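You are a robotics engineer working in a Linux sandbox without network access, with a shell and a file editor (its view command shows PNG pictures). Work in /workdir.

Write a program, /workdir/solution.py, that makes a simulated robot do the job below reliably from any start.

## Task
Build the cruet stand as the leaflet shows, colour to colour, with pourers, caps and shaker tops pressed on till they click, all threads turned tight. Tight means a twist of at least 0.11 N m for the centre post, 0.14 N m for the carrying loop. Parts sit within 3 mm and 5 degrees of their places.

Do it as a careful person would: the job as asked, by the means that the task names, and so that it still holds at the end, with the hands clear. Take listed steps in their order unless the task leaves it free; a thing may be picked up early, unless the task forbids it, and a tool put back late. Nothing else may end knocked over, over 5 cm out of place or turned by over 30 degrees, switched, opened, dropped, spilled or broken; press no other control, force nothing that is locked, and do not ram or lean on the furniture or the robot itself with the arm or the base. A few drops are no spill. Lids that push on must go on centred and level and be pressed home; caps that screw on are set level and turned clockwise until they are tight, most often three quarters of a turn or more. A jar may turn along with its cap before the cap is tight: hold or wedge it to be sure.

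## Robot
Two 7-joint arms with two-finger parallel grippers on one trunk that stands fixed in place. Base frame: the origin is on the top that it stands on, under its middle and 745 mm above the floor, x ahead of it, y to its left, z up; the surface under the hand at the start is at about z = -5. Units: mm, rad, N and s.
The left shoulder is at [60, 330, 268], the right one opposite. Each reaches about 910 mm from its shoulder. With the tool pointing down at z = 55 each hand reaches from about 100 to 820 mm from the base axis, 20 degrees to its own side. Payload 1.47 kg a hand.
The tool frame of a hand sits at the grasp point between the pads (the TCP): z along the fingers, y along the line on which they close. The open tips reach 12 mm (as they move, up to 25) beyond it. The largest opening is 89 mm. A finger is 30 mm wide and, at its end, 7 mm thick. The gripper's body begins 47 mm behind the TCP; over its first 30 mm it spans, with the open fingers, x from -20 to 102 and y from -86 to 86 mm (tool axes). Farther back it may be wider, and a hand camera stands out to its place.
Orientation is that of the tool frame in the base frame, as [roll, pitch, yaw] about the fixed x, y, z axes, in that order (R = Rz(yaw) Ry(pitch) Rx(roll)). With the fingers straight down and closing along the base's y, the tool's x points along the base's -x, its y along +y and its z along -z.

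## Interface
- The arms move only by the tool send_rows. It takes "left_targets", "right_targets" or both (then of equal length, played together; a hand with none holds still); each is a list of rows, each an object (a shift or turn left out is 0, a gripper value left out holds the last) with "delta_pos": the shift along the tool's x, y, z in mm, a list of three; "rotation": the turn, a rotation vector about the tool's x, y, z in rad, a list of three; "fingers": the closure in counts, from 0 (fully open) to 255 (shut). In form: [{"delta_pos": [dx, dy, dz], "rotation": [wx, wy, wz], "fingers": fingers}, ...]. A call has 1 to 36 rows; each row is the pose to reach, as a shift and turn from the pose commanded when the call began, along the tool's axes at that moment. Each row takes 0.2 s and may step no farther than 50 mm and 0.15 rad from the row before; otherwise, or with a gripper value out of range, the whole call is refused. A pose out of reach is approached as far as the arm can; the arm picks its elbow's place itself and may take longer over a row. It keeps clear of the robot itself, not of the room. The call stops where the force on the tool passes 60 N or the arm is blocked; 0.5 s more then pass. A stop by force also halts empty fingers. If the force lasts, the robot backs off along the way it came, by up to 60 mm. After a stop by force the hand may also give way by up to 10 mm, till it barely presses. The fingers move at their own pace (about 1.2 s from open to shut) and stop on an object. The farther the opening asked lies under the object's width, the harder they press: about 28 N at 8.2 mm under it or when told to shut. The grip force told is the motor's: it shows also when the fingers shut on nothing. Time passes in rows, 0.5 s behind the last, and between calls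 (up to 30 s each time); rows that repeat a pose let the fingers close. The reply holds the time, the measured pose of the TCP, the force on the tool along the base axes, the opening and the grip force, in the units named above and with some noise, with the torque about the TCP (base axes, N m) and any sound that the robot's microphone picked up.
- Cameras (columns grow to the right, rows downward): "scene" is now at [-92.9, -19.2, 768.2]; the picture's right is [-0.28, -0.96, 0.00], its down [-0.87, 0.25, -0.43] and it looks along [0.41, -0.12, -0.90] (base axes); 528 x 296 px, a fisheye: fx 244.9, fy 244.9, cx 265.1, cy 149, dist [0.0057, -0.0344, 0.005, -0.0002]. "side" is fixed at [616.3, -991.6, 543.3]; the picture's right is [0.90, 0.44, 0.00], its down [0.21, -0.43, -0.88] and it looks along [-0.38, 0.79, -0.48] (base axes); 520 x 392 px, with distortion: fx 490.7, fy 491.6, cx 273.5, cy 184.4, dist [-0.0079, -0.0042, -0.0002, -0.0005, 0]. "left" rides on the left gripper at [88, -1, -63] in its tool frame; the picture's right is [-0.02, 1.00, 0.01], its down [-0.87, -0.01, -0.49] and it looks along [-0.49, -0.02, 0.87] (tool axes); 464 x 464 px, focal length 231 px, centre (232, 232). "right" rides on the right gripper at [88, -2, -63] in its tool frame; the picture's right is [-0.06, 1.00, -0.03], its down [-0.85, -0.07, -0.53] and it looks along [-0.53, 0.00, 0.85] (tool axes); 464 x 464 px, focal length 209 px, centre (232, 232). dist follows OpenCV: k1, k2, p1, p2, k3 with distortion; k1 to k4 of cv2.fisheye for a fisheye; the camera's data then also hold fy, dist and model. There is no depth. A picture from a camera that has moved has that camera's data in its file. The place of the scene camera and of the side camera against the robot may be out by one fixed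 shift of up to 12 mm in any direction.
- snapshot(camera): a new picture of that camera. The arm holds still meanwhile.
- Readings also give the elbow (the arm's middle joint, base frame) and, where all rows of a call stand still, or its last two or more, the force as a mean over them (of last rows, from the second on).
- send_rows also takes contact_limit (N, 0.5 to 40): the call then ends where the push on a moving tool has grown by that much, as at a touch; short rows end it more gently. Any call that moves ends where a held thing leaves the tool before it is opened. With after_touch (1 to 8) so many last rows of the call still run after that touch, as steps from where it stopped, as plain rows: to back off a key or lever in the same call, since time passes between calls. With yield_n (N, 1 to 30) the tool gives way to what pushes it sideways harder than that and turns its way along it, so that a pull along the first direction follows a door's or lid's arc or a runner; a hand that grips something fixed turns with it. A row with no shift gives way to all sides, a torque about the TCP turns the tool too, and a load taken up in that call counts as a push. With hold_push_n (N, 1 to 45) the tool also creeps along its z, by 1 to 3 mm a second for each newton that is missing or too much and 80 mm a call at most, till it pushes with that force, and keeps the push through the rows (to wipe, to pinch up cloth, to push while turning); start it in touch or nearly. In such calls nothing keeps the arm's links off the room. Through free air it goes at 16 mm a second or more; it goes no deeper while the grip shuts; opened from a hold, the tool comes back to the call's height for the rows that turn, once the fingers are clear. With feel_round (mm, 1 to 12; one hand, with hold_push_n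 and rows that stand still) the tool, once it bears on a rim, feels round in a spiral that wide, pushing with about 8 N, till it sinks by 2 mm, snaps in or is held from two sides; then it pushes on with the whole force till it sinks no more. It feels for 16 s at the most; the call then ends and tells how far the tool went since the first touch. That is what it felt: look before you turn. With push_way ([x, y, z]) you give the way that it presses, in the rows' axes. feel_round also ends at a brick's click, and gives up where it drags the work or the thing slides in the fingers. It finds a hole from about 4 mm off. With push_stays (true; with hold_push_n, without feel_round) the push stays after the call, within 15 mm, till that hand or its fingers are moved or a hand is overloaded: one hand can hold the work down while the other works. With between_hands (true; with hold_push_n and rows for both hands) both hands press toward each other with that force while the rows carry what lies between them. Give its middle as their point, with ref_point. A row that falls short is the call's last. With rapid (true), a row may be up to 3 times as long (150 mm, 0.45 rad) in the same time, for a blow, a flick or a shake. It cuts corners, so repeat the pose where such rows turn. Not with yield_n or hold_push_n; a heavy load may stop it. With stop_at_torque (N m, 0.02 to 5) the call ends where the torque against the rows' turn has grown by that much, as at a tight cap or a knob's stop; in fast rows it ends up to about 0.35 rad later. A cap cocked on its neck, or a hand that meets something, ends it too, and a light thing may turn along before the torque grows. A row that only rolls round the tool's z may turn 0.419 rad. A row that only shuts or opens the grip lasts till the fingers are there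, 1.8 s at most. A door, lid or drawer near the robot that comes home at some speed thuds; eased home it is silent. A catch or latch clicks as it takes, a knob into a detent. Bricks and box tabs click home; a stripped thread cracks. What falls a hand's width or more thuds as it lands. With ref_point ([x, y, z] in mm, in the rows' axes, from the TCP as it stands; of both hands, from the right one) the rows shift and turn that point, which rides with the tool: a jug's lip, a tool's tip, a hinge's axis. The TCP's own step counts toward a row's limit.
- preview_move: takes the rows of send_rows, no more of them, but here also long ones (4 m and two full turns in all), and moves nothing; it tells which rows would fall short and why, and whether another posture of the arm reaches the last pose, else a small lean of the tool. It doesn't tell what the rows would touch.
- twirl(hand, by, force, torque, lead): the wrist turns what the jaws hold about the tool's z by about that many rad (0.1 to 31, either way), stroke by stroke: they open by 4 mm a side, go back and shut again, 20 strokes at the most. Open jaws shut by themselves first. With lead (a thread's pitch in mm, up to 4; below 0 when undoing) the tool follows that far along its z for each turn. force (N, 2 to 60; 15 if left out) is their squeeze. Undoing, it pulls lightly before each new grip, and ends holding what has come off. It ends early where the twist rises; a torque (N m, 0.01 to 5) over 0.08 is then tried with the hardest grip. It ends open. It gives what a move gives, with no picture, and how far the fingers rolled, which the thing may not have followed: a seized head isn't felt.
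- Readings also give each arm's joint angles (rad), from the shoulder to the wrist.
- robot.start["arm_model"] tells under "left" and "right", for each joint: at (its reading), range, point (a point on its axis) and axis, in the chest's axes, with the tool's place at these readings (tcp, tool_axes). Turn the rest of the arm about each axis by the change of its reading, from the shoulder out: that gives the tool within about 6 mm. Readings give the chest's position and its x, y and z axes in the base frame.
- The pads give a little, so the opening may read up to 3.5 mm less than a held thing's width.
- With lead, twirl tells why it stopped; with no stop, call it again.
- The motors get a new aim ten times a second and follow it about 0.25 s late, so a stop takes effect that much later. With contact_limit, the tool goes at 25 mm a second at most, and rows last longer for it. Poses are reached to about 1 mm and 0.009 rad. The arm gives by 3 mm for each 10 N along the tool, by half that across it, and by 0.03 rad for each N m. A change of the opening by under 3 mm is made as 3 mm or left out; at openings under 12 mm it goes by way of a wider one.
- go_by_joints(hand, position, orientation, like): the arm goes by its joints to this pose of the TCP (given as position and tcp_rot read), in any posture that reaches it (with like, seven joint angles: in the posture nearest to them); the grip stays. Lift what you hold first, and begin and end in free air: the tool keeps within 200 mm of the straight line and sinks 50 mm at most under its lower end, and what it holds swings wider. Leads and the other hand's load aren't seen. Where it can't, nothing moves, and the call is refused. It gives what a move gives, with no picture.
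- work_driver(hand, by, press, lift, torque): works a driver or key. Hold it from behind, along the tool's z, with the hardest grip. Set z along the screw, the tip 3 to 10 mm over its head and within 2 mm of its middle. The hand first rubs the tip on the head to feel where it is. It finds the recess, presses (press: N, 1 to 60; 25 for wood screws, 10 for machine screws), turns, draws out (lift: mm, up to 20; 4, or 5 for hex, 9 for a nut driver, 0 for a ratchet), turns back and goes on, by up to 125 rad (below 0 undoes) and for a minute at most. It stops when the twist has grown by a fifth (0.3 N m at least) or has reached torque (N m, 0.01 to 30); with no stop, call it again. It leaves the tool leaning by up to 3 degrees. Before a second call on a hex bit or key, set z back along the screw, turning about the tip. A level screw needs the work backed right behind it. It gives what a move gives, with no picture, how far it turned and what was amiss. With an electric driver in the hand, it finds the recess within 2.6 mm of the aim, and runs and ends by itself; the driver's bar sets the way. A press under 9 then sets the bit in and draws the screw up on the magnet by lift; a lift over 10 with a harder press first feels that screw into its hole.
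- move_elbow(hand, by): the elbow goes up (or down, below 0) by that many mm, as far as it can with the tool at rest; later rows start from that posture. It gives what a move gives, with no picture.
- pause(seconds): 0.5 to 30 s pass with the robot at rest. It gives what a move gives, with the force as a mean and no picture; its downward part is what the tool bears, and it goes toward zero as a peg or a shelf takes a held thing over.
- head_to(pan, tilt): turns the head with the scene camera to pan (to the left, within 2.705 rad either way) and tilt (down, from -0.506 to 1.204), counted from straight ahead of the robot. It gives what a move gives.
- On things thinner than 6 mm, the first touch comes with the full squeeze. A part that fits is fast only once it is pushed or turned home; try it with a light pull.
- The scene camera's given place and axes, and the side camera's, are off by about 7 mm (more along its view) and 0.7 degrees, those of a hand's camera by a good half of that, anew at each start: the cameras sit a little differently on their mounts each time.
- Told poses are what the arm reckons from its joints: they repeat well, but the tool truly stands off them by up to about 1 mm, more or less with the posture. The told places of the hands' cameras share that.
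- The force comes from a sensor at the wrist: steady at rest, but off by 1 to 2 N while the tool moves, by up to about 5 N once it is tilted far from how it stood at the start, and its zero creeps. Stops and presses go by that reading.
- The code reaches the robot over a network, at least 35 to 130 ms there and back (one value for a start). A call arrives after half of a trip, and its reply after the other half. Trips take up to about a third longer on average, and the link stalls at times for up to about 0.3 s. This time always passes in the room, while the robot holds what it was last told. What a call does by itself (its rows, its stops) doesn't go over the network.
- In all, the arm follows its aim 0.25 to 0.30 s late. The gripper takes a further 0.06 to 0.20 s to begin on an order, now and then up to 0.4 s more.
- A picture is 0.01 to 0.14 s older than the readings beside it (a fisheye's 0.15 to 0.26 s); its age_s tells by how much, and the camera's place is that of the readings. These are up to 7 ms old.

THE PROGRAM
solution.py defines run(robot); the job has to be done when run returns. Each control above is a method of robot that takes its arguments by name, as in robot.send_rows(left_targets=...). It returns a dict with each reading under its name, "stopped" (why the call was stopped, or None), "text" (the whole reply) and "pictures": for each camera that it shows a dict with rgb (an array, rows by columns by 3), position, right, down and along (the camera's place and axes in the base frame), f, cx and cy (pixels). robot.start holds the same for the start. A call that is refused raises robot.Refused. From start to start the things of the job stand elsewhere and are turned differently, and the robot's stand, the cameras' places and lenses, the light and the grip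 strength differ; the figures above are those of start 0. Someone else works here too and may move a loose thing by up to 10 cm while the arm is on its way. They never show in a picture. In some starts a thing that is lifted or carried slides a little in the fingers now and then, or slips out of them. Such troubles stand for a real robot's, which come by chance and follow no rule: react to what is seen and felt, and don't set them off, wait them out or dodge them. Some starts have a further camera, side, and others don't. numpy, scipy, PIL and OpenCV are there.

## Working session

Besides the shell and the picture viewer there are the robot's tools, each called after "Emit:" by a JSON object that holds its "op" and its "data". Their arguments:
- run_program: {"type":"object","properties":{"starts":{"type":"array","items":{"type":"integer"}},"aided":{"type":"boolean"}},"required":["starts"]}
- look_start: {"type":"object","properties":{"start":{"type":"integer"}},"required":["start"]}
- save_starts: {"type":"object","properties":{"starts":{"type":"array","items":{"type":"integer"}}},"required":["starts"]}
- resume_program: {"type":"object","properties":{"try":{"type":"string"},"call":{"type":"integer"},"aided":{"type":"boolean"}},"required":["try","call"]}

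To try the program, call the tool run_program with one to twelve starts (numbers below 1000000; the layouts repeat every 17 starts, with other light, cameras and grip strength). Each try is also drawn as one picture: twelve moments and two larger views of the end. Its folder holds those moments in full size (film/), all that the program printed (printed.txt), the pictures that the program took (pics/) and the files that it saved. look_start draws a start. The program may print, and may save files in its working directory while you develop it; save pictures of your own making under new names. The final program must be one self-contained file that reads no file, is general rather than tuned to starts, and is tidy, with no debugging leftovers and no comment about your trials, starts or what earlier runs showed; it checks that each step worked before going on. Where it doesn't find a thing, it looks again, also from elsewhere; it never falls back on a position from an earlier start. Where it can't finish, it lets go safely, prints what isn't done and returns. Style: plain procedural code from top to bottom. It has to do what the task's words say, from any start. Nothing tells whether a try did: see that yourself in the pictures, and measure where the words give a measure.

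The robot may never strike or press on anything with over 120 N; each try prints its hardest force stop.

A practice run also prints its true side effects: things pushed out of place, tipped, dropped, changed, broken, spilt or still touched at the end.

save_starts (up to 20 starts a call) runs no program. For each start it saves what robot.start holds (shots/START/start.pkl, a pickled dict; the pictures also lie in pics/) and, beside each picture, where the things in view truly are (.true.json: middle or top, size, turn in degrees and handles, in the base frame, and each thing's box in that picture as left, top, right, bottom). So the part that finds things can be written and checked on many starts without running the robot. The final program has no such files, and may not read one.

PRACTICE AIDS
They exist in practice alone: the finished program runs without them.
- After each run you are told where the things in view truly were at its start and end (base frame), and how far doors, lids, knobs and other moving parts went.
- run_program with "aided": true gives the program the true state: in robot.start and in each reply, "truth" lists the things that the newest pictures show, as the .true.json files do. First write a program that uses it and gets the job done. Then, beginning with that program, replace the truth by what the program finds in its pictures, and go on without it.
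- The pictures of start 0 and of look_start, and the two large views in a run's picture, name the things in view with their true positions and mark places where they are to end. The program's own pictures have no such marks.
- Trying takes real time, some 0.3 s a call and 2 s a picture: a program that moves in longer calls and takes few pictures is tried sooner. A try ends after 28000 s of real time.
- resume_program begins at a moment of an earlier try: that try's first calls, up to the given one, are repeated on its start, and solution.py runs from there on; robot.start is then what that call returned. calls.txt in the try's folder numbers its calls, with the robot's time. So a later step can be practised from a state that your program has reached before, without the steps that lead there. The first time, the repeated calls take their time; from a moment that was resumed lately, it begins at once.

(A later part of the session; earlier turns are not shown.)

```bash
cd /workdir && sed -n 1,420p solution.py
```

```text
"""Builds the cruet stand in the leaflet's order.

The hand cameras find the parts and are calibrated on the wells of the base. Each part is measured
from close by, taken with a grip that also suits its place, set there by touch, and then checked.
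Lengths are in mm, angles in rad and forces in N; places are in the robot's base frame.
"""
from functools import lru_cache

import cv2
import numpy as np
from scipy.sparse.csgraph import dijkstra
from scipy.spatial.transform import Rotation as Rot

HANDS = ('left', 'right')
UP = np.array([0.0, 0.0, 1.0])

# All that is known in this run: the robot, its last readings, the parts and what stands around.
W = {}


def unit(v):
    v = np.asarray(v, float)
    return v / (np.linalg.norm(v, axis=-1, keepdims=True) + 1e-12)


def turn(axis, angle):
    return Rot.from_rotvec(unit(axis) * angle).as_matrix()


def heading(angle):
    return np.array([np.cos(angle), np.sin(angle), 0.0])


def bearing(v):
    return np.arctan2(v[1], v[0])


def wrap(angle):
    return (angle + np.pi) % (2 * np.pi) - np.pi


def tool_axes(yaw, tilt=0.0):
    """Fingers down and the camera on the side of yaw; a tilt over 0 raises the camera's side."""
    return turn(UP, yaw) @ turn([0, 1, 0], -tilt) @ np.diag([1.0, -1.0, -1.0])


# ---------------------------------------------------------------- kinematics

def load_arms(start):
    chest = np.array(start['chest position'], float)
    for hand in HANDS:
        model = start['arm_model'][hand]
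        axis = unit(model['axis'])
        W['arm'][hand] = dict(
            at=np.array(model['at']), low=np.array(model['range'])[:, 0], high=np.array(model['range'])[:, 1],
            point=np.array(model['point']) + chest, axis=axis, cross=[np.cross(np.eye(3), a) for a in axis],
            tcp=np.array(model['tcp']) + chest, axes=Rot.from_matrix(np.array(model['tool_axes']).T).as_matrix())


def forward(hand, q):
    """For rows of joint angles: the TCP, the tool's axes, and a point and the axis of each joint."""
    arm, q = W['arm'][hand], np.atleast_2d(q)
    R, shift = np.tile(np.eye(3), (len(q), 1, 1)), np.zeros((len(q), 3))
    points, axes = np.zeros((len(q), 7, 3)), np.zeros((len(q), 7, 3))
    for j in range(7):
        points[:, j] = R @ arm['point'][j] + shift
        axes[:, j] = R @ arm['axis'][j]
        K, angle = arm['cross'][j], (q[:, j] - arm['at'][j])[:, None, None]
        R = R @ (np.eye(3) + np.sin(angle) * K + (1 - np.cos(angle)) * (K @ K))
        shift = points[:, j] - R @ arm['point'][j]
    return R @ arm['tcp'] + shift, R @ arm['axes'], points, axes


EASY_POSTURE = np.array([0, -0.2, 0, 2.1, 0, 1.2, 0])
EASY_WEIGHT = np.array([0.3, 0.6, 0.7, 0.3, 0.45, 0.35, 0.15])


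def inverse(hand, p, R, q, steps, relax=0):
    """Joint angles near q for tool poses. The first `relax` steps also draw toward an easy posture."""
    arm, q = W['arm'][hand], np.atleast_2d(q).copy()
    for step in range(steps):
        tcp, axes, points, joint_axes = forward(hand, q)
        error = np.hstack([(p - tcp) / 250, Rot.from_matrix(R @ axes.transpose(0, 2, 1)).as_rotvec()])
        J = np.concatenate([np.cross(joint_axes, tcp[:, None] - points) / 250, joint_axes], 2)
        pull = np.zeros_like(q)
        if step < relax:
            pull = 0.5 * (np.clip(q, arm['low'] + 0.4, arm['high'] - 0.4) - q) + 0.15 * EASY_WEIGHT ** 2 * (EASY_POSTURE - q)
        rest = error - np.einsum('njk,nj->nk', J, pull)
        dq = pull + (J @ np.linalg.solve(J.transpose(0, 2, 1) @ J + 1e-3 * np.eye(6), rest[:, :, None]))[:, :, 0]
        q += dq / np.maximum(1, np.abs(dq).max(1) / 0.6)[:, None]
        if relax:
            q[:, ::2] = wrap(q[:, ::2])
    return q, (np.linalg.norm(error, axis=1) < 4e-3) & (joint_room(hand, q) > 0.04)


def joint_room(hand, q):
    arm = W['arm'][hand]
    return np.minimum(q - arm['low'], arm['high'] - q).min(-1)


# ---------------------------------------------------------------- clearance

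def tip_reach(width):
    """How far the finger tips stand beyond the TCP at an opening."""
    return np.sqrt(55.0 ** 2 - (width / 2 - 9.0) ** 2) - 30.0


def hand_balls(width):
    """Balls (x, y, z, radius) that fill the hand, in its tool frame; those of the fingers come first."""
    tip, balls = tip_reach(width), []
    for side in (-1, 1):
        balls += [(x, side * (width / 2 + 3.5), tip - z, 3.5) for x in (-12, -4, 4, 12) for z in (3, 12, 23, 35)]
        balls += [(x, side * (width / 2 + 9), tip - z, 5) for x in (-5, 5) for z in (18, 32)]
    for side in (-1, 1):
        balls += [(0, side * (width / 2 + 12), tip - 47, 14), (0, side * (width / 2 + 26), tip - 61, 13),
                  (0, side * (56 + 0.25 * width), -33 - 0.38 * width, 13)]
    for z in (-56, -74, -94, -116, -138):
        back, front = -12 + 0.16 * (z + 56), 21 - 0.08 * (z + 56)
        balls += [(x, y, z, 12) for x in (back, front) for y in (-43, -26, -9, 9, 26, 43)]
        balls += [(4, y, z, 12) for y in ((-43, -26, -9, 9, 26, 43) if z == -56 else (-43, 43))]
    balls += [(x, y, z, 9) for x in (-51, -38) for y in (-16, 0, 16) for z in (-88, -101, -114)]
    balls += [(93, 0, -79, 27), (72, 0, -97, 12), (52, 0, -111, 12), (0, 45, -165, 14), (0, -45, -165, 14)]
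    balls += [(0, 0, z, 46) for z in (-165, -200, -235, -268)]
    return np.array(balls, float)


FINGER_BALLS = 40


def arm_balls(points, axes):
    """Balls round the links from the shoulder to the wrist, for rows of joint points and axes."""
    shoulder, upper, elbow, wrist = points[:, 1], points[:, 2], points[:, 3], points[:, 5]
    middles = [shoulder, (shoulder + upper) / 2, (upper + elbow) / 2, elbow + 95 * axes[:, 3]]
    # The forearm bends out to the side, both behind the elbow and before the wrist.
    back = ((elbow - wrist) * axes[:, 4]).sum(1)[:, None] * axes[:, 4]
    middles += [wrist + 0.85 * back + 55 * axes[:, 3], wrist + 0.27 * back + 60 * axes[:, 5], wrist + 60 * axes[:, 5]]
    middles += [elbow + t * (wrist - elbow) for t in (0.25, 0.5, 0.75, 1.0)]
    return np.stack(middles, 1), np.array([95.0, 85, 105, 55, 60, 50, 50, 100, 85, 70, 68])


def block(middle, half, radius=0.0, axes=np.eye(3)):
    """An obstacle: a box whose edges along its z are rounded by radius, so also a cylinder."""
    return dict(middle=np.array(middle, float), half=np.array(half, float), radius=radius, axes=axes)


def block_distance(b, X):
    d = np.abs((X - b['middle']) @ b['axes']) - b['half']
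    x, y, z = d[..., 0], d[..., 1], d[..., 2]
    flat = np.hypot(np.maximum(x, 0), np.maximum(y, 0)) + np.minimum(np.maximum(x, y), 0) - b['radius']
    return np.hypot(np.maximum(flat, 0), np.maximum(z, 0)) + np.minimum(np.maximum(flat, z), 0)


def gaps(X, radii, blocks):
    """The free space round each ball, up to 40 mm."""
    gap = np.full(X.shape[:-1], 40.0)
    middle = X.mean(-2)
    extent = (np.linalg.norm(X - middle[:, None], axis=-1) + radii).max(-1)
    for b in blocks:
        near = block_distance(b, middle) < extent + 40
        if near.any():
            gap[near] = np.minimum(gap[near], block_distance(b, X[near]) - radii)
    return gap


def tool_gaps(p, R, balls, blocks):
    return gaps(balls[:, :3] @ R.transpose(0, 2, 1) + p[:, None], balls[:, 3], blocks)


def robot_blocks():
    blocks = [block([0, 0, 30], [0, 0, 45], 56), block([0, 0, 105], [78, 26, 22]), block([-35, 0, 450], [45, 0, 380], 30)]
    for hand in HANDS:
        x, y, z = W['arm'][hand]['point'][0]
        blocks += [block([x, y, z / 2], [0, 0, z / 2], 56), block([x, y, 0], [0, 0, 12], 65)]
    return blocks


def foot_zones():
    """The zones round the feet of its arms into which the robot doesn't let a hand."""
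    return [block(W['arm'][hand]['point'][0] * [1, 1, 0] + [17, 0, z], [0, 0, z - 30], radius)
            for hand in HANDS for z, radius in ((66, 68), (115, 49))]


def posture_gaps(hand, q, blocks, other_q):
    """The least free space of an arm's links, and of its hand toward the robot's own arms."""
    tcp, axes, *pivots = forward(hand, q)
    links, radii = arm_balls(*pivots)
    gap = gaps(links[:, 2:], radii[2:], blocks).min(1)
    spine = np.array([[0, 0, 0], [0, 0, -90], [90, 0, -80], [0, 0, -170], [0, 0, -260.0]])
    spine_radii = np.array([45.0, 68, 25, 48, 48])
    own = np.concatenate([links, spine @ axes.transpose(0, 2, 1) + tcp[:, None]], 1)
    radii = np.r_[radii, spine_radii]
    gap = np.minimum(gap, (np.linalg.norm(own[:, -6:] - own[:, :1], axis=2) - radii[-6:] - 80).min(1))
    tcp, axes, *pivots = forward(other_hand(hand), other_q)
    other = np.vstack([arm_balls(*pivots)[0][0], spine @ axes[0].T + tcp])
    between = np.linalg.norm(own[:, :, None] - other, axis=3) - np.r_[radii[:-5], spine_radii + [20, 20, 40, 20, 20]][:, None] - radii
    return np.minimum(gap, between.min((1, 2)))


# ---------------------------------------------------------------- moving

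def other_hand(hand):
    return HANDS[1 - HANDS.index(hand)]


def joints(hand):
    return np.array(W['reply'][hand + '_joint angles'], float)


def opening(hand):
    return W['reply'][hand + '_width']


def force(hand):
    return np.array(W['reply'][hand + '_contact_force'], float)


def tool_pose(hand):
    reply = W['reply']
    return np.array(reply[hand + '_position'], float), Rot.from_euler('xyz', reply[hand + '_tcp_rot']).as_matrix()


def take_reply(hand, reply, aim):
    """Keeps the readings, and the pose that the next rows count from."""
    W['reply'] = reply
    W['clicked'] |= any(line.startswith('heard') and ('snap' in line or 'click' in line) for line in reply['text'].split('\n'))
    W['aim'][hand] = tool_pose(hand) if aim is None or reply['stopped'] or 'out of reach' in reply['text'] else aim
    return reply


def rows_along(hand, poses, step, swing=0.14):
    """Rows that lead through the poses in straight lines."""
    p0, R0 = W['aim'][hand]
    rows, (p1, R1) = [], (p0, R0)
    for p, R in poses:
        w = Rot.from_matrix(R1.T @ R).as_rotvec()
        count = int(max(1, np.ceil(np.linalg.norm(p - p1) / step), np.ceil(np.linalg.norm(w) / swing)))
        for t in np.arange(1, count + 1) / count:
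            rotation = Rot.from_matrix(R0.T @ R1) * Rot.from_rotvec(t * w)
            rows.append(dict(delta_pos=(R0.T @ (p1 + t * (p - p1) - p0)).tolist(), rotation=rotation.as_rotvec().tolist()))
        p1, R1 = p, R
    return rows


def slide(hand, p, R=None, step=40.0, swing=0.14, **options):
    """Moves the tool in a straight line."""
    R = W['aim'][hand][1] if R is None else R
    step = max(step, np.linalg.norm(p - W['aim'][hand][0]) / 35)
    rows = rows_along(hand, [(p, R)], step, swing)
    return take_reply(hand, W['robot'].send_rows(**{hand + '_targets': rows}, **options), (np.array(p), R))


def feel_to(hand, p, R, limit, step=5.0):
    """Moves the tool in a straight line till it bears on something. Gives how far it stays short."""
    way, short = unit(p - W['aim'][hand][0]), np.inf
    for _ in range(6):
        stopped = slide(hand, p, R, step, contact_limit=limit)['stopped']
        before, short = short, (p - tool_pose(hand)[0]) @ way
        if not stopped or before - short < 1:
            break
    return short


def set_opening(hand, width):
    if abs(opening(hand) - width) < 1.5:
        return
    counts = int(np.clip(round(255 * (1 - width / 89.0)), 0, 255))
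    take_reply(hand, W['robot'].send_rows(**{hand + '_targets': [dict(fingers=counts)]}), W['aim'][hand])


def clearance(hand, q, balls, blocks):
    """The free space of an arm and its hand in each of some postures."""
    tcp, axes = forward(hand, q)[:2]
    return np.minimum(tool_gaps(tcp, axes, balls, blocks).min(1), 15 + posture_gaps(hand, q, blocks, joints(other_hand(hand))))


def leg_cost(hand, q0, q1, balls, blocks, first, last, margin):
    """What a straight way in the joints costs beyond its time. On a route's first and last leg, a gap may open from a narrow end."""
    q = np.linspace(q0, q1, int(np.abs(q1 - q0).max() / 0.04) + 4)
    gap, opened = clearance(hand, q, balls, blocks), 2.0 * np.arange(len(q)) - 4
    least = np.where(first & (gap > gap[0] + opened) | last & (gap > gap[-1] + opened[::-1]), 40, gap).min()
    tcp = forward(hand, q)[0]
    # A part is carried low where that can be done.
    height = np.maximum(tcp[:, 2] - (200 if hand in W['held'] else 460), 0).sum()
    length = np.linalg.norm(np.diff(tcp, axis=0), axis=1).sum()
    return np.inf if least < margin else 0.4 * max(22 - least, 0) + 3e-4 * height + 0.002 * length


def raised(hand, q):
    """Postures with the tool higher up, drawn back, or nearer to the arm's foot, as far as the arm can follow."""
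    tcp, axes = forward(hand, q)[:2]
    inward, found = unit((W['arm'][hand]['point'][0] - tcp[0]) * [1, 1, 0]), []
    for way, steps in ((UP, (70, 140, 210)), (-axes[0, :, 2], (50, 110)), (inward + UP, (100, 200))):
        via = q
        for step in steps:
            via, ok = inverse(hand, tcp + step * way, axes, via, 8)
            if not ok[0] or tcp[0, 2] + step > 470:
                break
            found.append(via[0])
    return found


def midway(hand, q0, q1):
    """Postures between two others, with the tool at several heights on an arc round the arm's foot."""
    foot, found = W['arm'][hand]['point'][0] * [1, 1, 0], []
    ends = forward(hand, np.array([q0, q1]))[0] - foot
    for t in (0.3, 0.5, 0.7):
        seed = q0 + t * (q1 - q0)
        axes = forward(hand, seed)[1][0]
        radius = max(np.hypot(ends[:, 0], ends[:, 1]) @ [1 - t, t], 290)
        place = foot + radius * heading(np.clip(bearing(ends.T) @ [1 - t, t], -1.1, 1.1))
        upright = Rot.align_vectors([-UP], [axes[:, 2]])[0].as_matrix() @ axes
        places = place + np.tile([180, 260, 380], 2)[:, None] * UP
        q, ok = inverse(hand, places, np.repeat([axes, upright], 3, 0), np.tile(seed, (6, 1)), 14)
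        found += list(q[ok])
    return found


def swing_to(hand, q):
    """One straight way in the joints, in pieces short enough for the robot to take it as it is."""
    way = np.linspace(joints(hand), q, 21)
    tcp, axes = forward(hand, way)[:2]
    bulge = np.linalg.norm(tcp - np.linspace(tcp[0], tcp[-1], 21), axis=1).max()
    tips_load = hand in W['held'] and (axes[:, 2] @ axes[0, 2]).min() < np.cos(0.65)
    if bulge > 150 or tips_load or tcp[:, 2].min() < min(tcp[0, 2], tcp[-1, 2]) - 35:
        return swing_to(hand, way[10]) and swing_to(hand, q)
    try:
        reply = W['robot'].go_by_joints(hand=hand, position=tcp[-1].tolist(), like=q.tolist(),
                                        orientation=Rot.from_matrix(axes[-1]).as_euler('xyz').tolist())
    except W['robot'].Refused:
        return False
    W['trail'][hand] = [way[0]] + W['trail'][hand][:5]
    return not take_reply(hand, reply, (tcp[-1], axes[-1]))['stopped']


def travel(hand, q):
    """Takes the arm to a posture on the cheapest route that keeps it, and what it holds, clear of all else."""
    blocks, q0 = obstacles(), joints(hand)
    balls = np.vstack([hand_balls(opening(hand)), held_balls(hand)])
    rest = np.r_[W['park'][hand][:6], (q0[6] + q[6]) / 2]
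    vias = np.array(raised(hand, q0) + raised(hand, q) + midway(hand, q0, q) + [rest])
    nodes = np.vstack([q0, q, *W['trail'][hand], vias[clearance(hand, vias, balls, blocks) > 5]])
    # The way by which the arm has come needs less of a margin.
    margins = np.r_[1, 5, [1] * len(W['trail'][hand]), [5] * len(vias)]
    time = np.abs(nodes[:, None] - nodes).max(2) + 0.7
    extra = np.full(time.shape, np.nan)
    while True:
        # A leg is only checked once it lies on the best route so far.
        before, route = dijkstra(time + np.where(np.isnan(extra), 1.5, extra), indices=0, return_predecessors=True)[1], [1]
        while before[route[0]] >= 0:
            route.insert(0, before[route[0]])
        if route[0] != 0:
            return False
        unchecked = [(a, b) for a, b in zip(route, route[1:]) if np.isnan(extra[a, b])]
        if not unchecked:
            return all(swing_to(hand, nodes[k]) for k in route[1:])
        a, b = unchecked[0] if unchecked[-1][1] != 1 else unchecked[-1]
        extra[a, b] = extra[b, a] = leg_cost(hand, nodes[a], nodes[b], balls, blocks, a == 0, b == 1, margins[[a, b]].max())


def choose_parks(y):
    """Postures in which the hands wait, high up and out of the way of work at y."""
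    for hand in HANDS:
        x, side, _ = W['arm'][hand]['point'][0]
        place = np.array([x, side, 450]) + 280 * heading(np.clip(y / 300, -0.6, 0.6) * (y * side > 0))
        W['park'][hand] = inverse(hand, place, tool_axes(0), EASY_POSTURE, 30, relax=20)[0][0]


def edge_up(hand, highest):
    """Raises, by touch, a hand that is too hemmed in for any route."""
    p, R = W['aim'][hand]
    return p[2] < highest and feel_to(hand, p + 60 * UP, R, 8) < 50


def park(hand):
    q = np.r_[W['park'][hand][:6], np.clip(joints(hand)[6], -2, 2)]
    return np.abs(joints(hand) - q)[:6].max() < 0.05 or travel(hand, q) or edge_up(hand, 350) and travel(hand, q)


def find_postures(hand, p, R, blocks, coming_from):
    """For paths of tool poses (paths x poses): the best joint angles at the first pose, and their cost.

    The cost is infinite where the arm can't follow a path."""
    count, length = p.shape[:2]
    wrist = p[:, -1] - 247 * R[:, -1, :, 2] - W['arm'][hand]['point'][0]
    toward = np.arctan2(wrist[:, 1], wrist[:, 0]) * W['arm'][hand]['axis'][0, 2]
    seeds = np.array([[0, -0.2, 0, 2.1, 0, 1.2, 0], [0.8, -0.5, -0.8, 2.4, -0.6, 1.2, 0], [-0.8, -0.5, 0.8, 2.4, 0.6, 1.2, 0],
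                      [0, 0.2, 0, 2.1, 2.0, 0.6, -2], [0, 0.2, 0, 2.1, -2.0, 0.6, 2]])
    index = np.repeat(np.arange(count), len(seeds))
    q = np.tile(seeds, (count, 1))
    q[:, 0] += toward[index]
    q, ok = inverse(hand, p[index, -1], R[index, -1], q, 24, relax=19)
    cost = np.zeros(len(q))
    for k in range(length - 1, -1, -1):
        q, index, cost = q[ok], index[ok], cost[ok]
        if not len(q):
            return np.zeros((count, 7)), np.full(count, np.inf)
        before = q
        q, ok = inverse(hand, p[index, k], R[index, k], q, 6)
        gap = posture_gaps(hand, q, blocks, W['park'][other_hand(hand)])
        ok &= (gap > 0) & (np.abs(q - before)[:, :6].max(1) < 0.7)
        strain = (((q - EASY_POSTURE) * EASY_WEIGHT) ** 2).sum(1) + 12 * np.maximum(0.3 - joint_room(hand, q), 0) + 3 * (q[:, 5] < 0.1)
        cost = np.maximum(cost, strain + 0.06 * (40 - gap) + 8 * np.maximum(0.7 - q[:, 3], 0) + 20 * np.maximum(q[:, 3] - 2.85, 0))
    cost = np.where(ok, cost + 0.3 * (np.abs(q - coming_from) * [1, 1, 1, 1, 2, 2, 1]).max(1), np.inf)
    best_q, best = np.zeros((count, 7)), np.full(count, np.inf)
    order = np.argsort(-cost)
    best_q[index[order]], best[index[order]] = q[order], cost[order]
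    return best_q, best


def begin(robot):
    W.clear()
    W.update(robot=robot, reply=robot.start, arm={}, aim={}, park={}, held={}, parts={}, mounted=[], done=[], leaflet=[], cloths=[],
             unseen=[], tried=[], clicked=False, mount={hand: np.zeros(6) for hand in HANDS}, trail={hand: [] for hand in HANDS})
    load_arms(robot.start)
    for hand in HANDS:
        W['aim'][hand] = tool_pose(hand)
    choose_parks(0)


# ---------------------------------------------------------------- pictures
```

Emit:
{"op": "run_program", "data": {"starts": [200,201,202,203,204,205,206,207,208,209,210,211], "aided": false}}

```text
start 200: the program ran to its end; ended at 1447 s after 899 calls; force stops 0; side effects: none; picture: runs/052_start200/film.png
truly, at the start (base frame, mm): ring plate middle [442.0, 616.0, 12.0], turned -41.0 degrees; wooden sleeve middle [524.0, 105.0, 44.0], turned -11.0 degrees; soy cruet middle [304.0, 564.0, 50.0], turned -2.0 degrees; vinegar cruet middle [442.0, 101.0, 50.0], turned 89.0 degrees; chilli cruet middle [455.0, 43.0, 50.0], turned -142.0 degrees; sesame cruet middle [507.0, -149.0, 50.0], turned 136.0 degrees; pepper shaker middle [335.0, 44.0, 38.0], turned 61.0 degrees; spice shaker middle [281.0, 708.0, 38.0], turned -162.0 degrees; centre post middle [340.0, 449.0, 71.0], turned 104.0 degrees; carrying loop middle [498.0, 379.0, 8.0], turned 72.0 degrees; black pourer middle [256.0, -165.0, 12.0], turned -158.0 degrees; black spout cap middle [99.0, 565.0, 1.0], turned -172.0 degrees; blue pourer middle [173.0, 453.0, 12.0], turned 93.0 degrees; blue spout cap middle [170.0, -112.0, 1.0], turned 111.0 degrees; red pourer middle [230.0, 27.0, 12.0], turned 136.0 degrees; red spout cap middle [33.0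, 567.0, 1.0], turned -86.0 degrees
truly, at the end (base frame, mm): ring plate middle [315.0, 276.0, 51.0], turned 94.0 degrees; wooden sleeve middle [315.0, 276.0, 102.0], turned 69.0 degrees; soy cruet middle [311.0, 336.0, 62.0], turned 75.0 degrees; vinegar cruet middle [365.0, 309.0, 62.0], turned 48.0 degrees; chilli cruet middle [368.0, 250.0, 62.0], turned 136.0 degrees; sesame cruet middle [318.0, 215.0, 62.0], turned 7.0 degrees; pepper shaker middle [265.0, 241.0, 50.0], turned 70.0 degrees; spice shaker middle [260.0, 302.0, 50.0], turned 174.0 degrees; centre post middle [314.0, 276.0, 83.0], turned 15.0 degrees; carrying loop middle [314.0, 276.0, 175.0], turned -3.0 degrees; black pourer middle [311.0, 336.0, 122.0], turned 13.0 degrees; black spout cap middle [311.0, 336.0, 135.0], turned 34.0 degrees; blue pourer middle [365.0, 309.0, 122.0], turned -12.0 degrees; blue spout cap middle [365.0, 309.0, 135.0], turned -132.0 degrees; red pourer middle [368.0, 250.0, 122.0], turned -77.0 degrees; red spout cap middle [368.0, 250.0, 135.0], turned -29.0 degrees
The cruet stand is built.

start 201: the program ran to its end; ended at 1490 s after 971 calls; force stops 0; side effects: none; picture: runs/052_start201/film.png
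truly, at the start (base frame, mm): ring plate middle [431.0, 80.0, 17.0], turned 4.0 degrees; wooden sleeve middle [461.0, -351.0, 48.0], turned 165.0 degrees; soy cruet middle [336.0, -541.0, 54.0], turned 110.0 degrees; vinegar cruet middle [389.0, -386.0, 54.0], turned 17.0 degrees; chilli cruet middle [430.0, 250.0, 54.0], turned 95.0 degrees; sesame cruet middle [312.0, 271.0, 54.0], turned -76.0 degrees; pepper shaker middle [499.0, -507.0, 42.0], turned -88.0 degrees; spice shaker middle [318.0, -404.0, 42.0], turned -141.0 degrees; centre post middle [355.0, -4.0, 75.0], turned -121.0 degrees; carrying loop middle [470.0, -228.0, 12.0], turned -116.0 degrees; black pourer middle [183.0, -594.0, 16.0], turned -170.0 degrees; black spout cap middle [189.0, 254.0, 13.0], turned -65.0 degrees; blue pourer middle [149.0, -27.0, 7.0], turned 171.0 degrees; blue spout cap middle [196.0, 153.0, 13.0], turned -110.0 degrees; red pourer middle [204.0, -479.0, 16.0], turned -169.0 degrees; red spout cap middle [254.0, -319.0, 13.0], turned -77.0 degrees
truly, at the end (base frame, mm): ring plate middle [302.0, -159.0, 55.0], turned -92.0 degrees; wooden sleeve middle [301.0, -158.0, 106.0], turned -160.0 degrees; soy cruet middle [303.0, -98.0, 66.0], turned -87.0 degrees; vinegar cruet middle [354.0, -130.0, 66.0], turned 77.0 degrees; chilli cruet middle [354.0, -189.0, 66.0], turned 78.0 degrees; sesame cruet middle [302.0, -219.0, 66.0], turned -123.0 degrees; pepper shaker middle [249.0, -187.0, 54.0], turned -43.0 degrees; spice shaker middle [251.0, -129.0, 54.0], turned 56.0 degrees; centre post middle [302.0, -158.0, 87.0], turned -140.0 degrees; carrying loop middle [302.0, -158.0, 179.0], turned -7.0 degrees; black pourer middle [303.0, -98.0, 126.0], turned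 21.0 degrees; black spout cap middle [303.0, -98.0, 139.0], turned 44.0 degrees; blue pourer middle [354.0, -130.0, 126.0], turned -19.0 degrees; blue spout cap middle [354.0, -130.0, 139.0], turned 54.0 degrees; red pourer middle [354.0, -189.0, 126.0], turned -50.0 degrees; red spout cap middle [354.0, -189.0, 139.0], turned 42.0 degrees
The cruet stand is built.

start 202: the program ran to its end; ended at 1514 s after 987 calls; force stops 0; side effects: none; picture: runs/052_start202/film.png
truly, at the start (base frame, mm): ring plate middle [538.0, 243.0, 18.0], turned 10.0 degrees; wooden sleeve middle [461.0, -257.0, 51.0], turned -86.0 degrees; soy cruet middle [451.0, -450.0, 58.0], turned 118.0 degrees; vinegar cruet middle [326.0, -244.0, 58.0], turned -50.0 degrees; chilli cruet middle [354.0, -392.0, 58.0], turned 122.0 degrees; sesame cruet middle [360.0, 342.0, 58.0], turned -18.0 degrees; pepper shaker middle [301.0, -454.0, 46.0], turned -4.0 degrees; spice shaker middle [389.0, 269.0, 46.0], turned 39.0 degrees; centre post middle [375.0, 40.0, 78.0], turned -92.0 degrees; carrying loop middle [503.0, -111.0, 16.0], turned 142.0 degrees; black pourer middle [226.0, -475.0, 19.0], turned 157.0 degrees; black spout cap middle [226.0, 224.0, 16.0], turned 133.0 degrees; blue pourer middle [139.0, -149.0, 11.0], turned 95.0 degrees; blue spout cap middle [165.0, -413.0, 16.0], turned 169.0 degrees; red pourer middle [118.0, -435.0, 11.0], turned 115.0 degrees; red spout cap middle [203.0, 316.0, 16.0], turned -147.0 degrees
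truly, at the end (base frame, mm): ring plate middle [313.0, -81.0, 59.0], turned -94.0 degrees; wooden sleeve middle [313.0, -81.0, 109.0], turned -30.0 degrees; soy cruet middle [319.0, -22.0, 70.0], turned 144.0 degrees; vinegar cruet middle [367.0, -56.0, 70.0], turned -12.0 degrees; chilli cruet middle [363.0, -115.0, 70.0], turned 126.0 degrees; sesame cruet middle [307.0, -141.0, 70.0], turned -43.0 degrees; pepper shaker middle [259.0, -107.0, 58.0], turned 7.0 degrees; spice shaker middle [264.0, -46.0, 58.0], turned -89.0 degrees; centre post middle [313.0, -81.0, 90.0], turned -96.0 degrees; carrying loop middle [313.0, -81.0, 182.0], turned -173.0 degrees; black pourer middle [319.0, -22.0, 129.0], turned 106.0 degrees; black spout cap middle [319.0, -22.0, 142.0], turned -2.0 degrees; blue pourer middle [367.0, -56.0, 129.0], turned 45.0 degrees; blue spout cap middle [367.0, -56.0, 142.0], turned 80.0 degrees; red pourer middle [363.0, -115.0, 129.0], turned 128.0 degrees; red spout cap middle [363.0, -115.0, 142.0], turned -112.0 degrees
The cruet stand is built.

start 203: the program ran to its end; ended at 2294 s after 1061 calls; force stops 0; side effects: none; picture: runs/052_start203/film.png
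truly, at the start (base frame, mm): ring plate middle [461.0, 69.0, 20.0], turned 46.0 degrees; wooden sleeve middle [311.0, -376.0, 51.0], turned 161.0 degrees; soy cruet middle [465.0, -487.0, 57.0], turned 105.0 degrees; vinegar cruet middle [315.0, -526.0, 57.0], turned -11.0 degrees; chilli cruet middle [354.0, 260.0, 57.0], turned 112.0 degrees; sesame cruet middle [317.0, 189.0, 57.0], turned 104.0 degrees; pepper shaker middle [440.0, -427.0, 45.0], turned -27.0 degrees; spice shaker middle [380.0, -485.0, 45.0], turned 44.0 degrees; centre post middle [344.0, -9.0, 78.0], turned 82.0 degrees; carrying loop middle [455.0, -220.0, 15.0], turned 63.0 degrees; black spout cap middle [162.0, 257.0, 7.0], turned 117.0 degrees; blue pourer middle [180.0, 51.0, 19.0], turned -96.0 degrees; blue spout cap middle [77.0, -562.0, 7.0], turned 88.0 degrees; red pourer middle [125.0, -522.0, 19.0], turned 140.0 degrees; red spout cap middle [246.0, -390.0, 16.0], turned -106.0 degrees; yellow pourer middle [121.0, 78.0, 11.0], turned 136.0 degrees
truly, at the end (base frame, mm): ring plate middle [280.0, -172.0, 58.0], turned -34.0 degrees; wooden sleeve middle [280.0, -172.0, 109.0], turned 175.0 degrees; soy cruet middle [287.0, -113.0, 69.0], turned -162.0 degrees; vinegar cruet middle [335.0, -148.0, 69.0], turned 86.0 degrees; chilli cruet middle [330.0, -208.0, 69.0], turned 161.0 degrees; sesame cruet middle [274.0, -233.0, 69.0], turned 100.0 degrees; pepper shaker middle [226.0, -197.0, 57.0], turned 106.0 degrees; spice shaker middle [232.0, -138.0, 57.0], turned 144.0 degrees; centre post middle [281.0, -172.0, 90.0], turned 11.0 degrees; carrying loop middle [281.0, -172.0, 182.0], turned -16.0 degrees; black pourer middle [186.0, -680.0, 10.0], turned 120.0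 degrees; black spout cap middle [162.0, 257.0, 7.0], turned 117.0 degrees; blue pourer middle [335.0, -148.0, 129.0], turned -37.0 degrees; blue spout cap middle [335.0, -148.0, 142.0], turned -132.0 degrees; red pourer middle [330.0, -208.0, 129.0], turned -35.0 degrees; red spout cap middle [330.0, -208.0, 142.0], turned 32.0 degrees
Not done: black pourer, black cap

start 204: the program ran to its end; ended at 1384 s after 870 calls; force stops 0; side effects: none; picture: runs/052_start204/film.png
truly, at the start (base frame, mm): ring plate middle [413.0, 128.0, 17.0], turned -36.0 degrees; wooden sleeve middle [365.0, -325.0, 48.0], turned 89.0 degrees; soy cruet middle [495.0, -334.0, 54.0], turned -63.0 degrees; vinegar cruet middle [370.0, -596.0, 54.0], turned -5.0 degrees; chilli cruet middle [286.0, 279.0, 54.0], turned -12.0 degrees; sesame cruet middle [419.0, -445.0, 54.0], turned -16.0 degrees; pepper shaker middle [294.0, 144.0, 42.0], turned 29.0 degrees; spice shaker middle [519.0, -486.0, 42.0], turned 120.0 degrees; centre post middle [318.0, -8.0, 75.0], turned -154.0 degrees; carrying loop middle [470.0, -197.0, 12.0], turned -103.0 degrees; black pourer middle [236.0, -594.0, 16.0], turned -125.0 degrees; black spout cap middle [101.0, 128.0, 5.0], turned -81.0 degrees; blue pourer middle [240.0, 106.0, 16.0], turned 178.0 degrees; blue spout cap middle [115.0, -567.0, 4.0], turned 115.0 degrees; red pourer middle [271.0, -379.0, 16.0], turned 70.0 degrees; red spout cap middle [147.0, 275.0, 13.0], turned 70.0 degrees
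truly, at the end (base frame, mm): ring plate middle [288.0, -155.0, 55.0], turned -86.0 degrees; wooden sleeve middle [289.0, -156.0, 106.0], turned 69.0 degrees; soy cruet middle [285.0, -96.0, 66.0], turned 27.0 degrees; vinegar cruet middle [339.0, -121.0, 66.0], turned 102.0 degrees; chilli cruet middle [342.0, -181.0, 66.0], turned -3.0 degrees; sesame cruet middle [291.0, -214.0, 66.0], turned -117.0 degrees; pepper shaker middle [238.0, -189.0, 54.0], turned 42.0 degrees; spice shaker middle [234.0, -128.0, 54.0], turned -86.0 degrees; centre post middle [288.0, -155.0, 87.0], turned -146.0 degrees; carrying loop middle [288.0, -155.0, 179.0], turned -10.0 degrees; black pourer middle [285.0, -96.0, 126.0], turned 42.0 degrees; black spout cap middle [285.0, -96.0, 139.0], turned 44.0 degrees; blue pourer middle [339.0, -121.0, 126.0], turned 85.0 degrees; blue spout cap middle [339.0, -121.0, 139.0], turned -22.0 degrees; red pourer middle [342.0, -181.0, 126.0], turned 25.0 degrees; red spout cap middle [342.0, -181.0, 139.0], turned -55.0 degrees
The cruet stand is built.

start 205: the program ran to its end; ended at 1494 s after 971 calls; force stops 0; side effects: none; picture: runs/052_start205/film.png
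truly, at the start (base frame, mm): ring plate middle [411.0, 450.0, 22.0], turned 7.0 degrees; wooden sleeve middle [466.0, 231.0, 53.0], turned 23.0 degrees; soy cruet middle [453.0, 12.0, 59.0], turned -119.0 degrees; vinegar cruet middle [400.0, -219.0, 59.0], turned -67.0 degrees; chilli cruet middle [308.0, 580.0, 59.0], turned 102.0 degrees; sesame cruet middle [472.0, -102.0, 59.0], turned -170.0 degrees; pepper shaker middle [387.0, 589.0, 47.0], turned 92.0 degrees; spice shaker middle [549.0, -194.0, 47.0], turned -142.0 degrees; centre post middle [368.0, 298.0, 79.0], turned 37.0 degrees; carrying loop middle [457.0, 122.0, 17.0], turned -136.0 degrees; black pourer middle [235.0, -190.0, 20.0], turned -16.0 degrees; black spout cap middle [116.0, 550.0, 9.0], turned -159.0 degrees; blue pourer middle [140.0, 171.0, 12.0], turned -82.0 degrees; blue spout cap middle [222.0, -126.0, 17.0], turned -83.0 degrees; red pourer middle [97.0, -152.0, 12.0], turned 121.0 degrees; red spout cap middle [104.0, 483.0, 9.0], turned -17.0 degrees
truly, at the end (base frame, mm): ring plate middle [310.0, 170.0, 60.0], turned 34.0 degrees; wooden sleeve middle [310.0, 170.0, 111.0], turned 57.0 degrees; soy cruet middle [306.0, 231.0, 71.0], turned 49.0 degrees; vinegar cruet middle [360.0, 203.0, 71.0], turned -161.0 degrees; chilli cruet middle [363.0, 144.0, 71.0], turned -34.0 degrees; sesame cruet middle [314.0, 110.0, 71.0], turned 0.0 degrees; pepper shaker middle [261.0, 136.0, 59.0], turned -19.0 degrees; spice shaker middle [256.0, 198.0, 59.0], turned 20.0 degrees; centre post middle [310.0, 170.0, 91.0], turned 29.0 degrees; carrying loop middle [310.0, 170.0, 184.0], turned -140.0 degrees; black pourer middle [306.0, 231.0, 130.0], turned 66.0 degrees; black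 spout cap middle [306.0, 231.0, 144.0], turned -8.0 degrees; blue pourer middle [360.0, 203.0, 130.0], turned -57.0 degrees; blue spout cap middle [360.0, 203.0, 144.0], turned 81.0 degrees; red pourer middle [363.0, 144.0, 130.0], turned -48.0 degrees; red spout cap middle [363.0, 144.0, 144.0], turned 98.0 degrees
The cruet stand is built.

start 206: the program ran to its end; ended at 1423 s after 878 calls; force stops 0; side effects: none; picture: runs/052_start206/film.png
truly, at the start (base frame, mm): ring plate middle [539.0, 369.0, 18.0], turned -57.0 degrees; wooden sleeve middle [524.0, 188.0, 48.0], turned -24.0 degrees; soy cruet middle [477.0, -72.0, 55.0], turned -93.0 degrees; vinegar cruet middle [391.0, -158.0, 55.0], turned 145.0 degrees; chilli cruet middle [347.0, -254.0, 55.0], turned 11.0 degrees; sesame cruet middle [412.0, 513.0, 55.0], turned -6.0 degrees; pepper shaker middle [552.0, 498.0, 43.0], turned 133.0 degrees; spice shaker middle [508.0, -267.0, 43.0], turned -30.0 degrees; centre post middle [439.0, 283.0, 75.0], turned -24.0 degrees; carrying loop middle [518.0, 102.0, 13.0], turned -20.0 degrees; black pourer middle [198.0, -150.0, 16.0], turned -8.0 degrees; black spout cap middle [239.0, -14.0, 13.0], turned 30.0 degrees; blue pourer middle [200.0, 372.0, 8.0], turned 134.0 degrees; blue spout cap middle [127.0, -99.0, 5.0], turned 162.0 degrees; red pourer middle [259.0, -197.0, 17.0], turned -22.0 degrees; red spout cap middle [155.0, 450.0, 5.0], turned 163.0 degrees
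truly, at the end (base frame, mm): ring plate middle [359.0, 140.0, 56.0], turned -98.0 degrees; wooden sleeve middle [359.0, 141.0, 106.0], turned -17.0 degrees; soy cruet middle [366.0, 200.0, 67.0], turned 92.0 degrees; vinegar cruet middle [415.0, 163.0, 67.0], turned 145.0 degrees; chilli cruet middle [407.0, 104.0, 67.0], turned -108.0 degrees; sesame cruet middle [352.0, 81.0, 67.0], turned 126.0 degrees; pepper shaker middle [304.0, 117.0, 55.0], turned 43.0 degrees; spice shaker middle [311.0, 177.0, 55.0], turned 137.0 degrees; centre post middle [358.0, 141.0, 87.0], turned -36.0 degrees; carrying loop middle [359.0, 141.0, 179.0], turned -98.0 degrees; black pourer middle [366.0, 200.0, 126.0], turned 55.0 degrees; black spout cap middle [366.0, 200.0, 139.0], turned 7.0 degrees; blue pourer middle [415.0, 163.0, 126.0], turned 73.0 degrees; blue spout cap middle [415.0, 163.0, 139.0], turned 63.0 degrees; red pourer middle [407.0, 104.0, 126.0], turned -88.0 degrees; red spout cap middle [407.0, 104.0, 139.0], turned -120.0 degrees
The cruet stand is built.

start 207: the program ran to its end; ended at 1666 s after 1059 calls; force stops 0; side effects: none; picture: runs/052_start207/film.png
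truly, at the start (base frame, mm): ring plate middle [474.0, 206.0, 13.0], turned 107.0 degrees; wooden sleeve middle [506.0, -308.0, 45.0], turned -116.0 degrees; soy cruet middle [474.0, -396.0, 52.0], turned 168.0 degrees; vinegar cruet middle [444.0, -317.0, 52.0], turned -55.0 degrees; chilli cruet middle [527.0, -450.0, 52.0], turned 155.0 degrees; sesame cruet middle [374.0, -480.0, 52.0], turned -166.0 degrees; pepper shaker middle [336.0, 268.0, 40.0], turned -106.0 degrees; spice shaker middle [332.0, 163.0, 40.0], turned 153.0 degrees; centre post middle [387.0, 6.0, 72.0], turned 39.0 degrees; carrying loop middle [530.0, -170.0, 10.0], turned -163.0 degrees; black pourer middle [183.0, -418.0, 5.0], turned -124.0 degrees; black spout cap middle [195.0, 214.0, 10.0], turned 29.0 degrees; blue pourer middle [144.0, 58.0, 7.0], turned 178.0 degrees; blue spout cap middle [82.0, -427.0, 2.0], turned 151.0 degrees; red pourer middle [263.0, -543.0, 13.0], turned -177.0 degrees; red spout cap middle [135.0, 304.0, 2.0], turned -2.0 degrees
truly, at the end (base frame, mm): ring plate middle [332.0, -120.0, 53.0], turned 93.0 degrees; wooden sleeve middle [332.0, -120.0, 103.0], turned -63.0 degrees; soy cruet middle [330.0, -60.0, 64.0], turned 163.0 degrees; vinegar cruet middle [383.0, -88.0, 64.0], turned 5.0 degrees; chilli cruet middle [385.0, -147.0, 64.0], turned 79.0 degrees; sesame cruet middle [335.0, -179.0, 64.0], turned 169.0 degrees; pepper shaker middle [282.0, -152.0, 52.0], turned 157.0 degrees; spice shaker middle [280.0, -92.0, 52.0], turned -90.0 degrees; centre post middle [332.0, -120.0, 84.0], turned 13.0 degrees; carrying loop middle [332.0, -120.0, 176.0], turned -7.0 degrees; black pourer middle [330.0, -60.0, 123.0], turned 129.0 degrees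; black spout cap middle [330.0, -60.0, 136.0], turned 84.0 degrees; blue pourer middle [383.0, -88.0, 123.0], turned -153.0 degrees; blue spout cap middle [383.0, -88.0, 136.0], turned -120.0 degrees; red pourer middle [385.0, -147.0, 123.0], turned -28.0 degrees; red spout cap middle [385.0, -147.0, 136.0], turned -96.0 degrees
The cruet stand is built.

start 208: the program ran to its end; ended at 3172 s after 1953 calls; force stops 0; side effects: none; picture: runs/052_start208/film.png
truly, at the start (base frame, mm): ring plate middle [505.0, 198.0, 13.0], turned -100.0 degrees; wooden sleeve middle [512.0, -247.0, 47.0], turned 76.0 degrees; soy cruet middle [519.0, -426.0, 54.0], turned 120.0 degrees; vinegar cruet middle [370.0, 258.0, 54.0], turned -82.0 degrees; chilli cruet middle [319.0, 117.0, 54.0], turned 40.0 degrees; sesame cruet middle [521.0, -606.0, 54.0], turned -12.0 degrees; pepper shaker middle [520.0, -324.0, 42.0], turned 175.0 degrees; spice shaker middle [445.0, -602.0, 42.0], turned -179.0 degrees; centre post middle [379.0, -24.0, 74.0], turned -117.0 degrees; carrying loop middle [493.0, -126.0, 12.0], turned 34.0 degrees; black pourer middle [133.0, -470.0, 7.0], turned 131.0 degrees; black spout cap middle [95.0, 111.0, 4.0], turned -32.0 degrees; blue pourer middle [146.0, -46.0, 7.0], turned 101.0 degrees; blue spout cap middle [195.0, -578.0, 12.0], turned 101.0 degrees; red pourer middle [205.0, -526.0, 15.0], turned 61.0 degrees; red spout cap middle [88.0, 225.0, 4.0], turned -96.0 degrees
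truly, at the end (base frame, mm): ring plate middle [319.0, -155.0, 55.0], turned -150.0 degrees; wooden sleeve middle [318.0, -155.0, 105.0], turned 145.0 degrees; soy cruet middle [320.0, -95.0, 66.0], turned -114.0 degrees; vinegar cruet middle [371.0, -125.0, 66.0], turned -116.0 degrees; chilli cruet middle [370.0, -187.0, 66.0], turned -10.0 degrees; sesame cruet middle [268.0, -124.0, 66.0], turned 136.0 degrees; pepper shaker middle [267.0, -184.0, 54.0], turned 114.0 degrees; spice shaker middle [445.0, -601.0, 42.0], turned -179.0 degrees; centre post middle [318.0, -155.0, 86.0], turned -108.0 degrees; carrying loop middle [318.0, -155.0, 178.0], turned -21.0 degrees; black pourer middle [320.0, -95.0, 125.0], turned 109.0 degrees; black spout cap middle [320.0, -95.0, 138.0], turned 50.0 degrees; blue pourer middle [371.0, -125.0, 125.0], turned 50.0 degrees; blue spout cap middle [371.0, -125.0, 138.0], turned 53.0 degrees; red pourer middle [370.0, -187.0, 125.0], turned 85.0 degrees; red spout cap middle [370.0, -187.0, 138.0], turned 38.0 degrees
Not done: yellow cruet, yellow pourer, yellow cap, orange top

start 209: the program ran to its end; ended at 1661 s after 1034 calls; force stops 0; side effects: none; picture: runs/052_start209/film.png
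truly, at the start (base frame, mm): ring plate middle [521.0, 523.0, 8.0], turned 145.0 degrees; wooden sleeve middle [524.0, 183.0, 43.0], turned -19.0 degrees; soy cruet middle [463.0, -35.0, 49.0], turned -61.0 degrees; vinegar cruet middle [397.0, 595.0, 49.0], turned -64.0 degrees; chilli cruet middle [356.0, -241.0, 49.0], turned -68.0 degrees; sesame cruet middle [457.0, -287.0, 49.0], turned 74.0 degrees; pepper shaker middle [354.0, 541.0, 37.0], turned -158.0 degrees; spice shaker middle [540.0, -237.0, 37.0], turned -15.0 degrees; centre post middle [397.0, 324.0, 70.0], turned -78.0 degrees; carrying loop middle [504.0, 235.0, 7.0], turned -106.0 degrees; black pourer middle [313.0, 334.0, 11.0], turned 64.0 degrees; black spout cap middle [202.0, -172.0, 8.0], turned -144.0 degrees; blue pourer middle [203.0, -231.0, 11.0], turned 162.0 degrees; blue spout cap middle [284.0, 495.0, 8.0], turned -144.0 degrees; red pourer middle [57.0, -109.0, 3.0], turned -145.0 degrees; red spout cap middle [135.0, 468.0, 0.0], turned 77.0 degrees
truly, at the end (base frame, mm): ring plate middle [353.0, 161.0, 50.0], turned 25.0 degrees; wooden sleeve middle [353.0, 160.0, 101.0], turned -69.0 degrees; soy cruet middle [357.0, 219.0, 61.0], turned 136.0 degrees; vinegar cruet middle [407.0, 186.0, 61.0], turned -49.0 degrees; chilli cruet middle [403.0, 127.0, 61.0], turned 175.0 degrees; sesame cruet middle [348.0, 101.0, 61.0], turned 52.0 degrees; pepper shaker middle [299.0, 134.0, 49.0], turned 117.0 degrees; spice shaker middle [303.0, 194.0, 49.0], turned -123.0 degrees; centre post middle [353.0, 160.0, 82.0], turned -124.0 degrees; carrying loop middle [353.0, 160.0, 174.0], turned -13.0 degrees; black pourer middle [357.0, 219.0, 121.0], turned 40.0 degrees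; black spout cap middle [357.0, 219.0, 134.0], turned -132.0 degrees; blue pourer middle [407.0, 186.0, 121.0], turned -65.0 degrees; blue spout cap middle [407.0, 186.0, 134.0], turned 61.0 degrees; red pourer middle [403.0, 127.0, 121.0], turned -61.0 degrees; red spout cap middle [403.0, 127.0, 134.0], turned -84.0 degrees
The cruet stand is built.

start 210: the program ran to its end; ended at 1372 s after 884 calls; force stops 0; side effects: none; picture: runs/052_start210/film.png
truly, at the start (base frame, mm): ring plate middle [462.0, 125.0, 16.0], turned 65.0 degrees; wooden sleeve middle [460.0, -274.0, 47.0], turned -74.0 degrees; soy cruet middle [479.0, -551.0, 53.0], turned -125.0 degrees; vinegar cruet middle [328.0, -394.0, 53.0], turned -117.0 degrees; chilli cruet middle [498.0, -384.0, 53.0], turned -54.0 degrees; sesame cruet middle [423.0, -312.0, 53.0], turned 159.0 degrees; pepper shaker middle [345.0, 305.0, 41.0], turned 2.0 degrees; spice shaker middle [418.0, 245.0, 41.0], turned -36.0 degrees; centre post middle [378.0, -20.0, 74.0], turned -65.0 degrees; carrying loop middle [518.0, -130.0, 11.0], turned -14.0 degrees; black pourer middle [279.0, -516.0, 15.0], turned -127.0 degrees; black spout cap middle [199.0, 233.0, 12.0], turned 4.0 degrees; blue pourer middle [279.0, 41.0, 15.0], turned 142.0 degrees; blue spout cap middle [147.0, -412.0, 4.0], turned -70.0 degrees; red pourer middle [258.0, 98.0, 15.0], turned -65.0 degrees; red spout cap middle [267.0, 233.0, 12.0], turned -36.0 degrees
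truly, at the end (base frame, mm): ring plate middle [326.0, -139.0, 54.0], turned 30.0 degrees; wooden sleeve middle [326.0, -139.0, 105.0], turned -33.0 degrees; soy cruet middle [326.0, -78.0, 65.0], turned -84.0 degrees; vinegar cruet middle [379.0, -108.0, 65.0], turned -8.0 degrees; chilli cruet middle [377.0, -169.0, 65.0], turned -133.0 degrees; sesame cruet middle [325.0, -199.0, 65.0], turned -17.0 degrees; pepper shaker middle [273.0, -168.0, 53.0], turned -102.0 degrees; spice shaker middle [274.0, -110.0, 53.0], turned 131.0 degrees; centre post middle [326.0, -139.0, 86.0], turned -61.0 degrees; carrying loop middle [326.0, -139.0, 178.0], turned -158.0 degrees; black pourer middle [326.0, -78.0, 125.0], turned -1.0 degrees; black spout cap middle [326.0, -78.0, 138.0], turned 116.0 degrees; blue pourer middle [379.0, -108.0, 125.0], turned 62.0 degrees; blue spout cap middle [379.0, -108.0, 138.0], turned 80.0 degrees; red pourer middle [377.0, -169.0, 125.0], turned -43.0 degrees; red spout cap middle [377.0, -169.0, 138.0], turned 36.0 degrees
The cruet stand is built.

start 211: the program ran to its end; ended at 1683 s after 1069 calls; force stops 0; side effects: none; picture: runs/052_start211/film.png
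truly, at the start (base frame, mm): ring plate middle [459.0, 323.0, 16.0], turned 24.0 degrees; wooden sleeve middle [354.0, -163.0, 46.0], turned 74.0 degrees; soy cruet middle [421.0, -167.0, 53.0], turned 15.0 degrees; vinegar cruet middle [442.0, 460.0, 53.0], turned 101.0 degrees; chilli cruet middle [500.0, -262.0, 53.0], turned -66.0 degrees; sesame cruet middle [332.0, 348.0, 53.0], turned -50.0 degrees; pepper shaker middle [349.0, -357.0, 41.0], turned 137.0 degrees; spice shaker middle [388.0, -232.0, 41.0], turned 63.0 degrees; centre post middle [353.0, 189.0, 73.0], turned -173.0 degrees; carrying loop middle [460.0, 118.0, 11.0], turned -79.0 degrees; black pourer middle [189.0, -326.0, 14.0], turned -131.0 degrees; black spout cap middle [253.0, 406.0, 11.0], turned -98.0 degrees; blue pourer middle [87.0, 223.0, 6.0], turned 74.0 degrees; blue spout cap middle [101.0, -215.0, 3.0], turned -90.0 degrees; red pourer middle [210.0, -392.0, 14.0], turned -150.0 degrees; red spout cap middle [211.0, 386.0, 11.0], turned 112.0 degrees
truly, at the end (base frame, mm): ring plate middle [316.0, 33.0, 54.0], turned -34.0 degrees; wooden sleeve middle [316.0, 33.0, 104.0], turned 95.0 degrees; soy cruet middle [318.0, 94.0, 65.0], turned 78.0 degrees; vinegar cruet middle [370.0, 60.0, 65.0], turned 100.0 degrees; chilli cruet middle [366.0, 1.0, 65.0], turned -101.0 degrees; sesame cruet middle [312.0, -27.0, 65.0], turned 161.0 degrees; pepper shaker middle [262.0, 7.0, 53.0], turned 27.0 degrees; spice shaker middle [266.0, 66.0, 53.0], turned -128.0 degrees; centre post middle [316.0, 34.0, 85.0], turned 172.0 degrees; carrying loop middle [316.0, 34.0, 177.0], turned 149.0 degrees; black pourer middle [318.0, 94.0, 124.0], turned -94.0 degrees; black spout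 cap middle [318.0, 94.0, 137.0], turned 62.0 degrees; blue pourer middle [370.0, 60.0, 124.0], turned 65.0 degrees; blue spout cap middle [370.0, 60.0, 137.0], turned 75.0 degrees; red pourer middle [366.0, 1.0, 124.0], turned -3.0 degrees; red spout cap middle [366.0, 1.0, 137.0], turned 0.0 degrees
The cruet stand is built.
```

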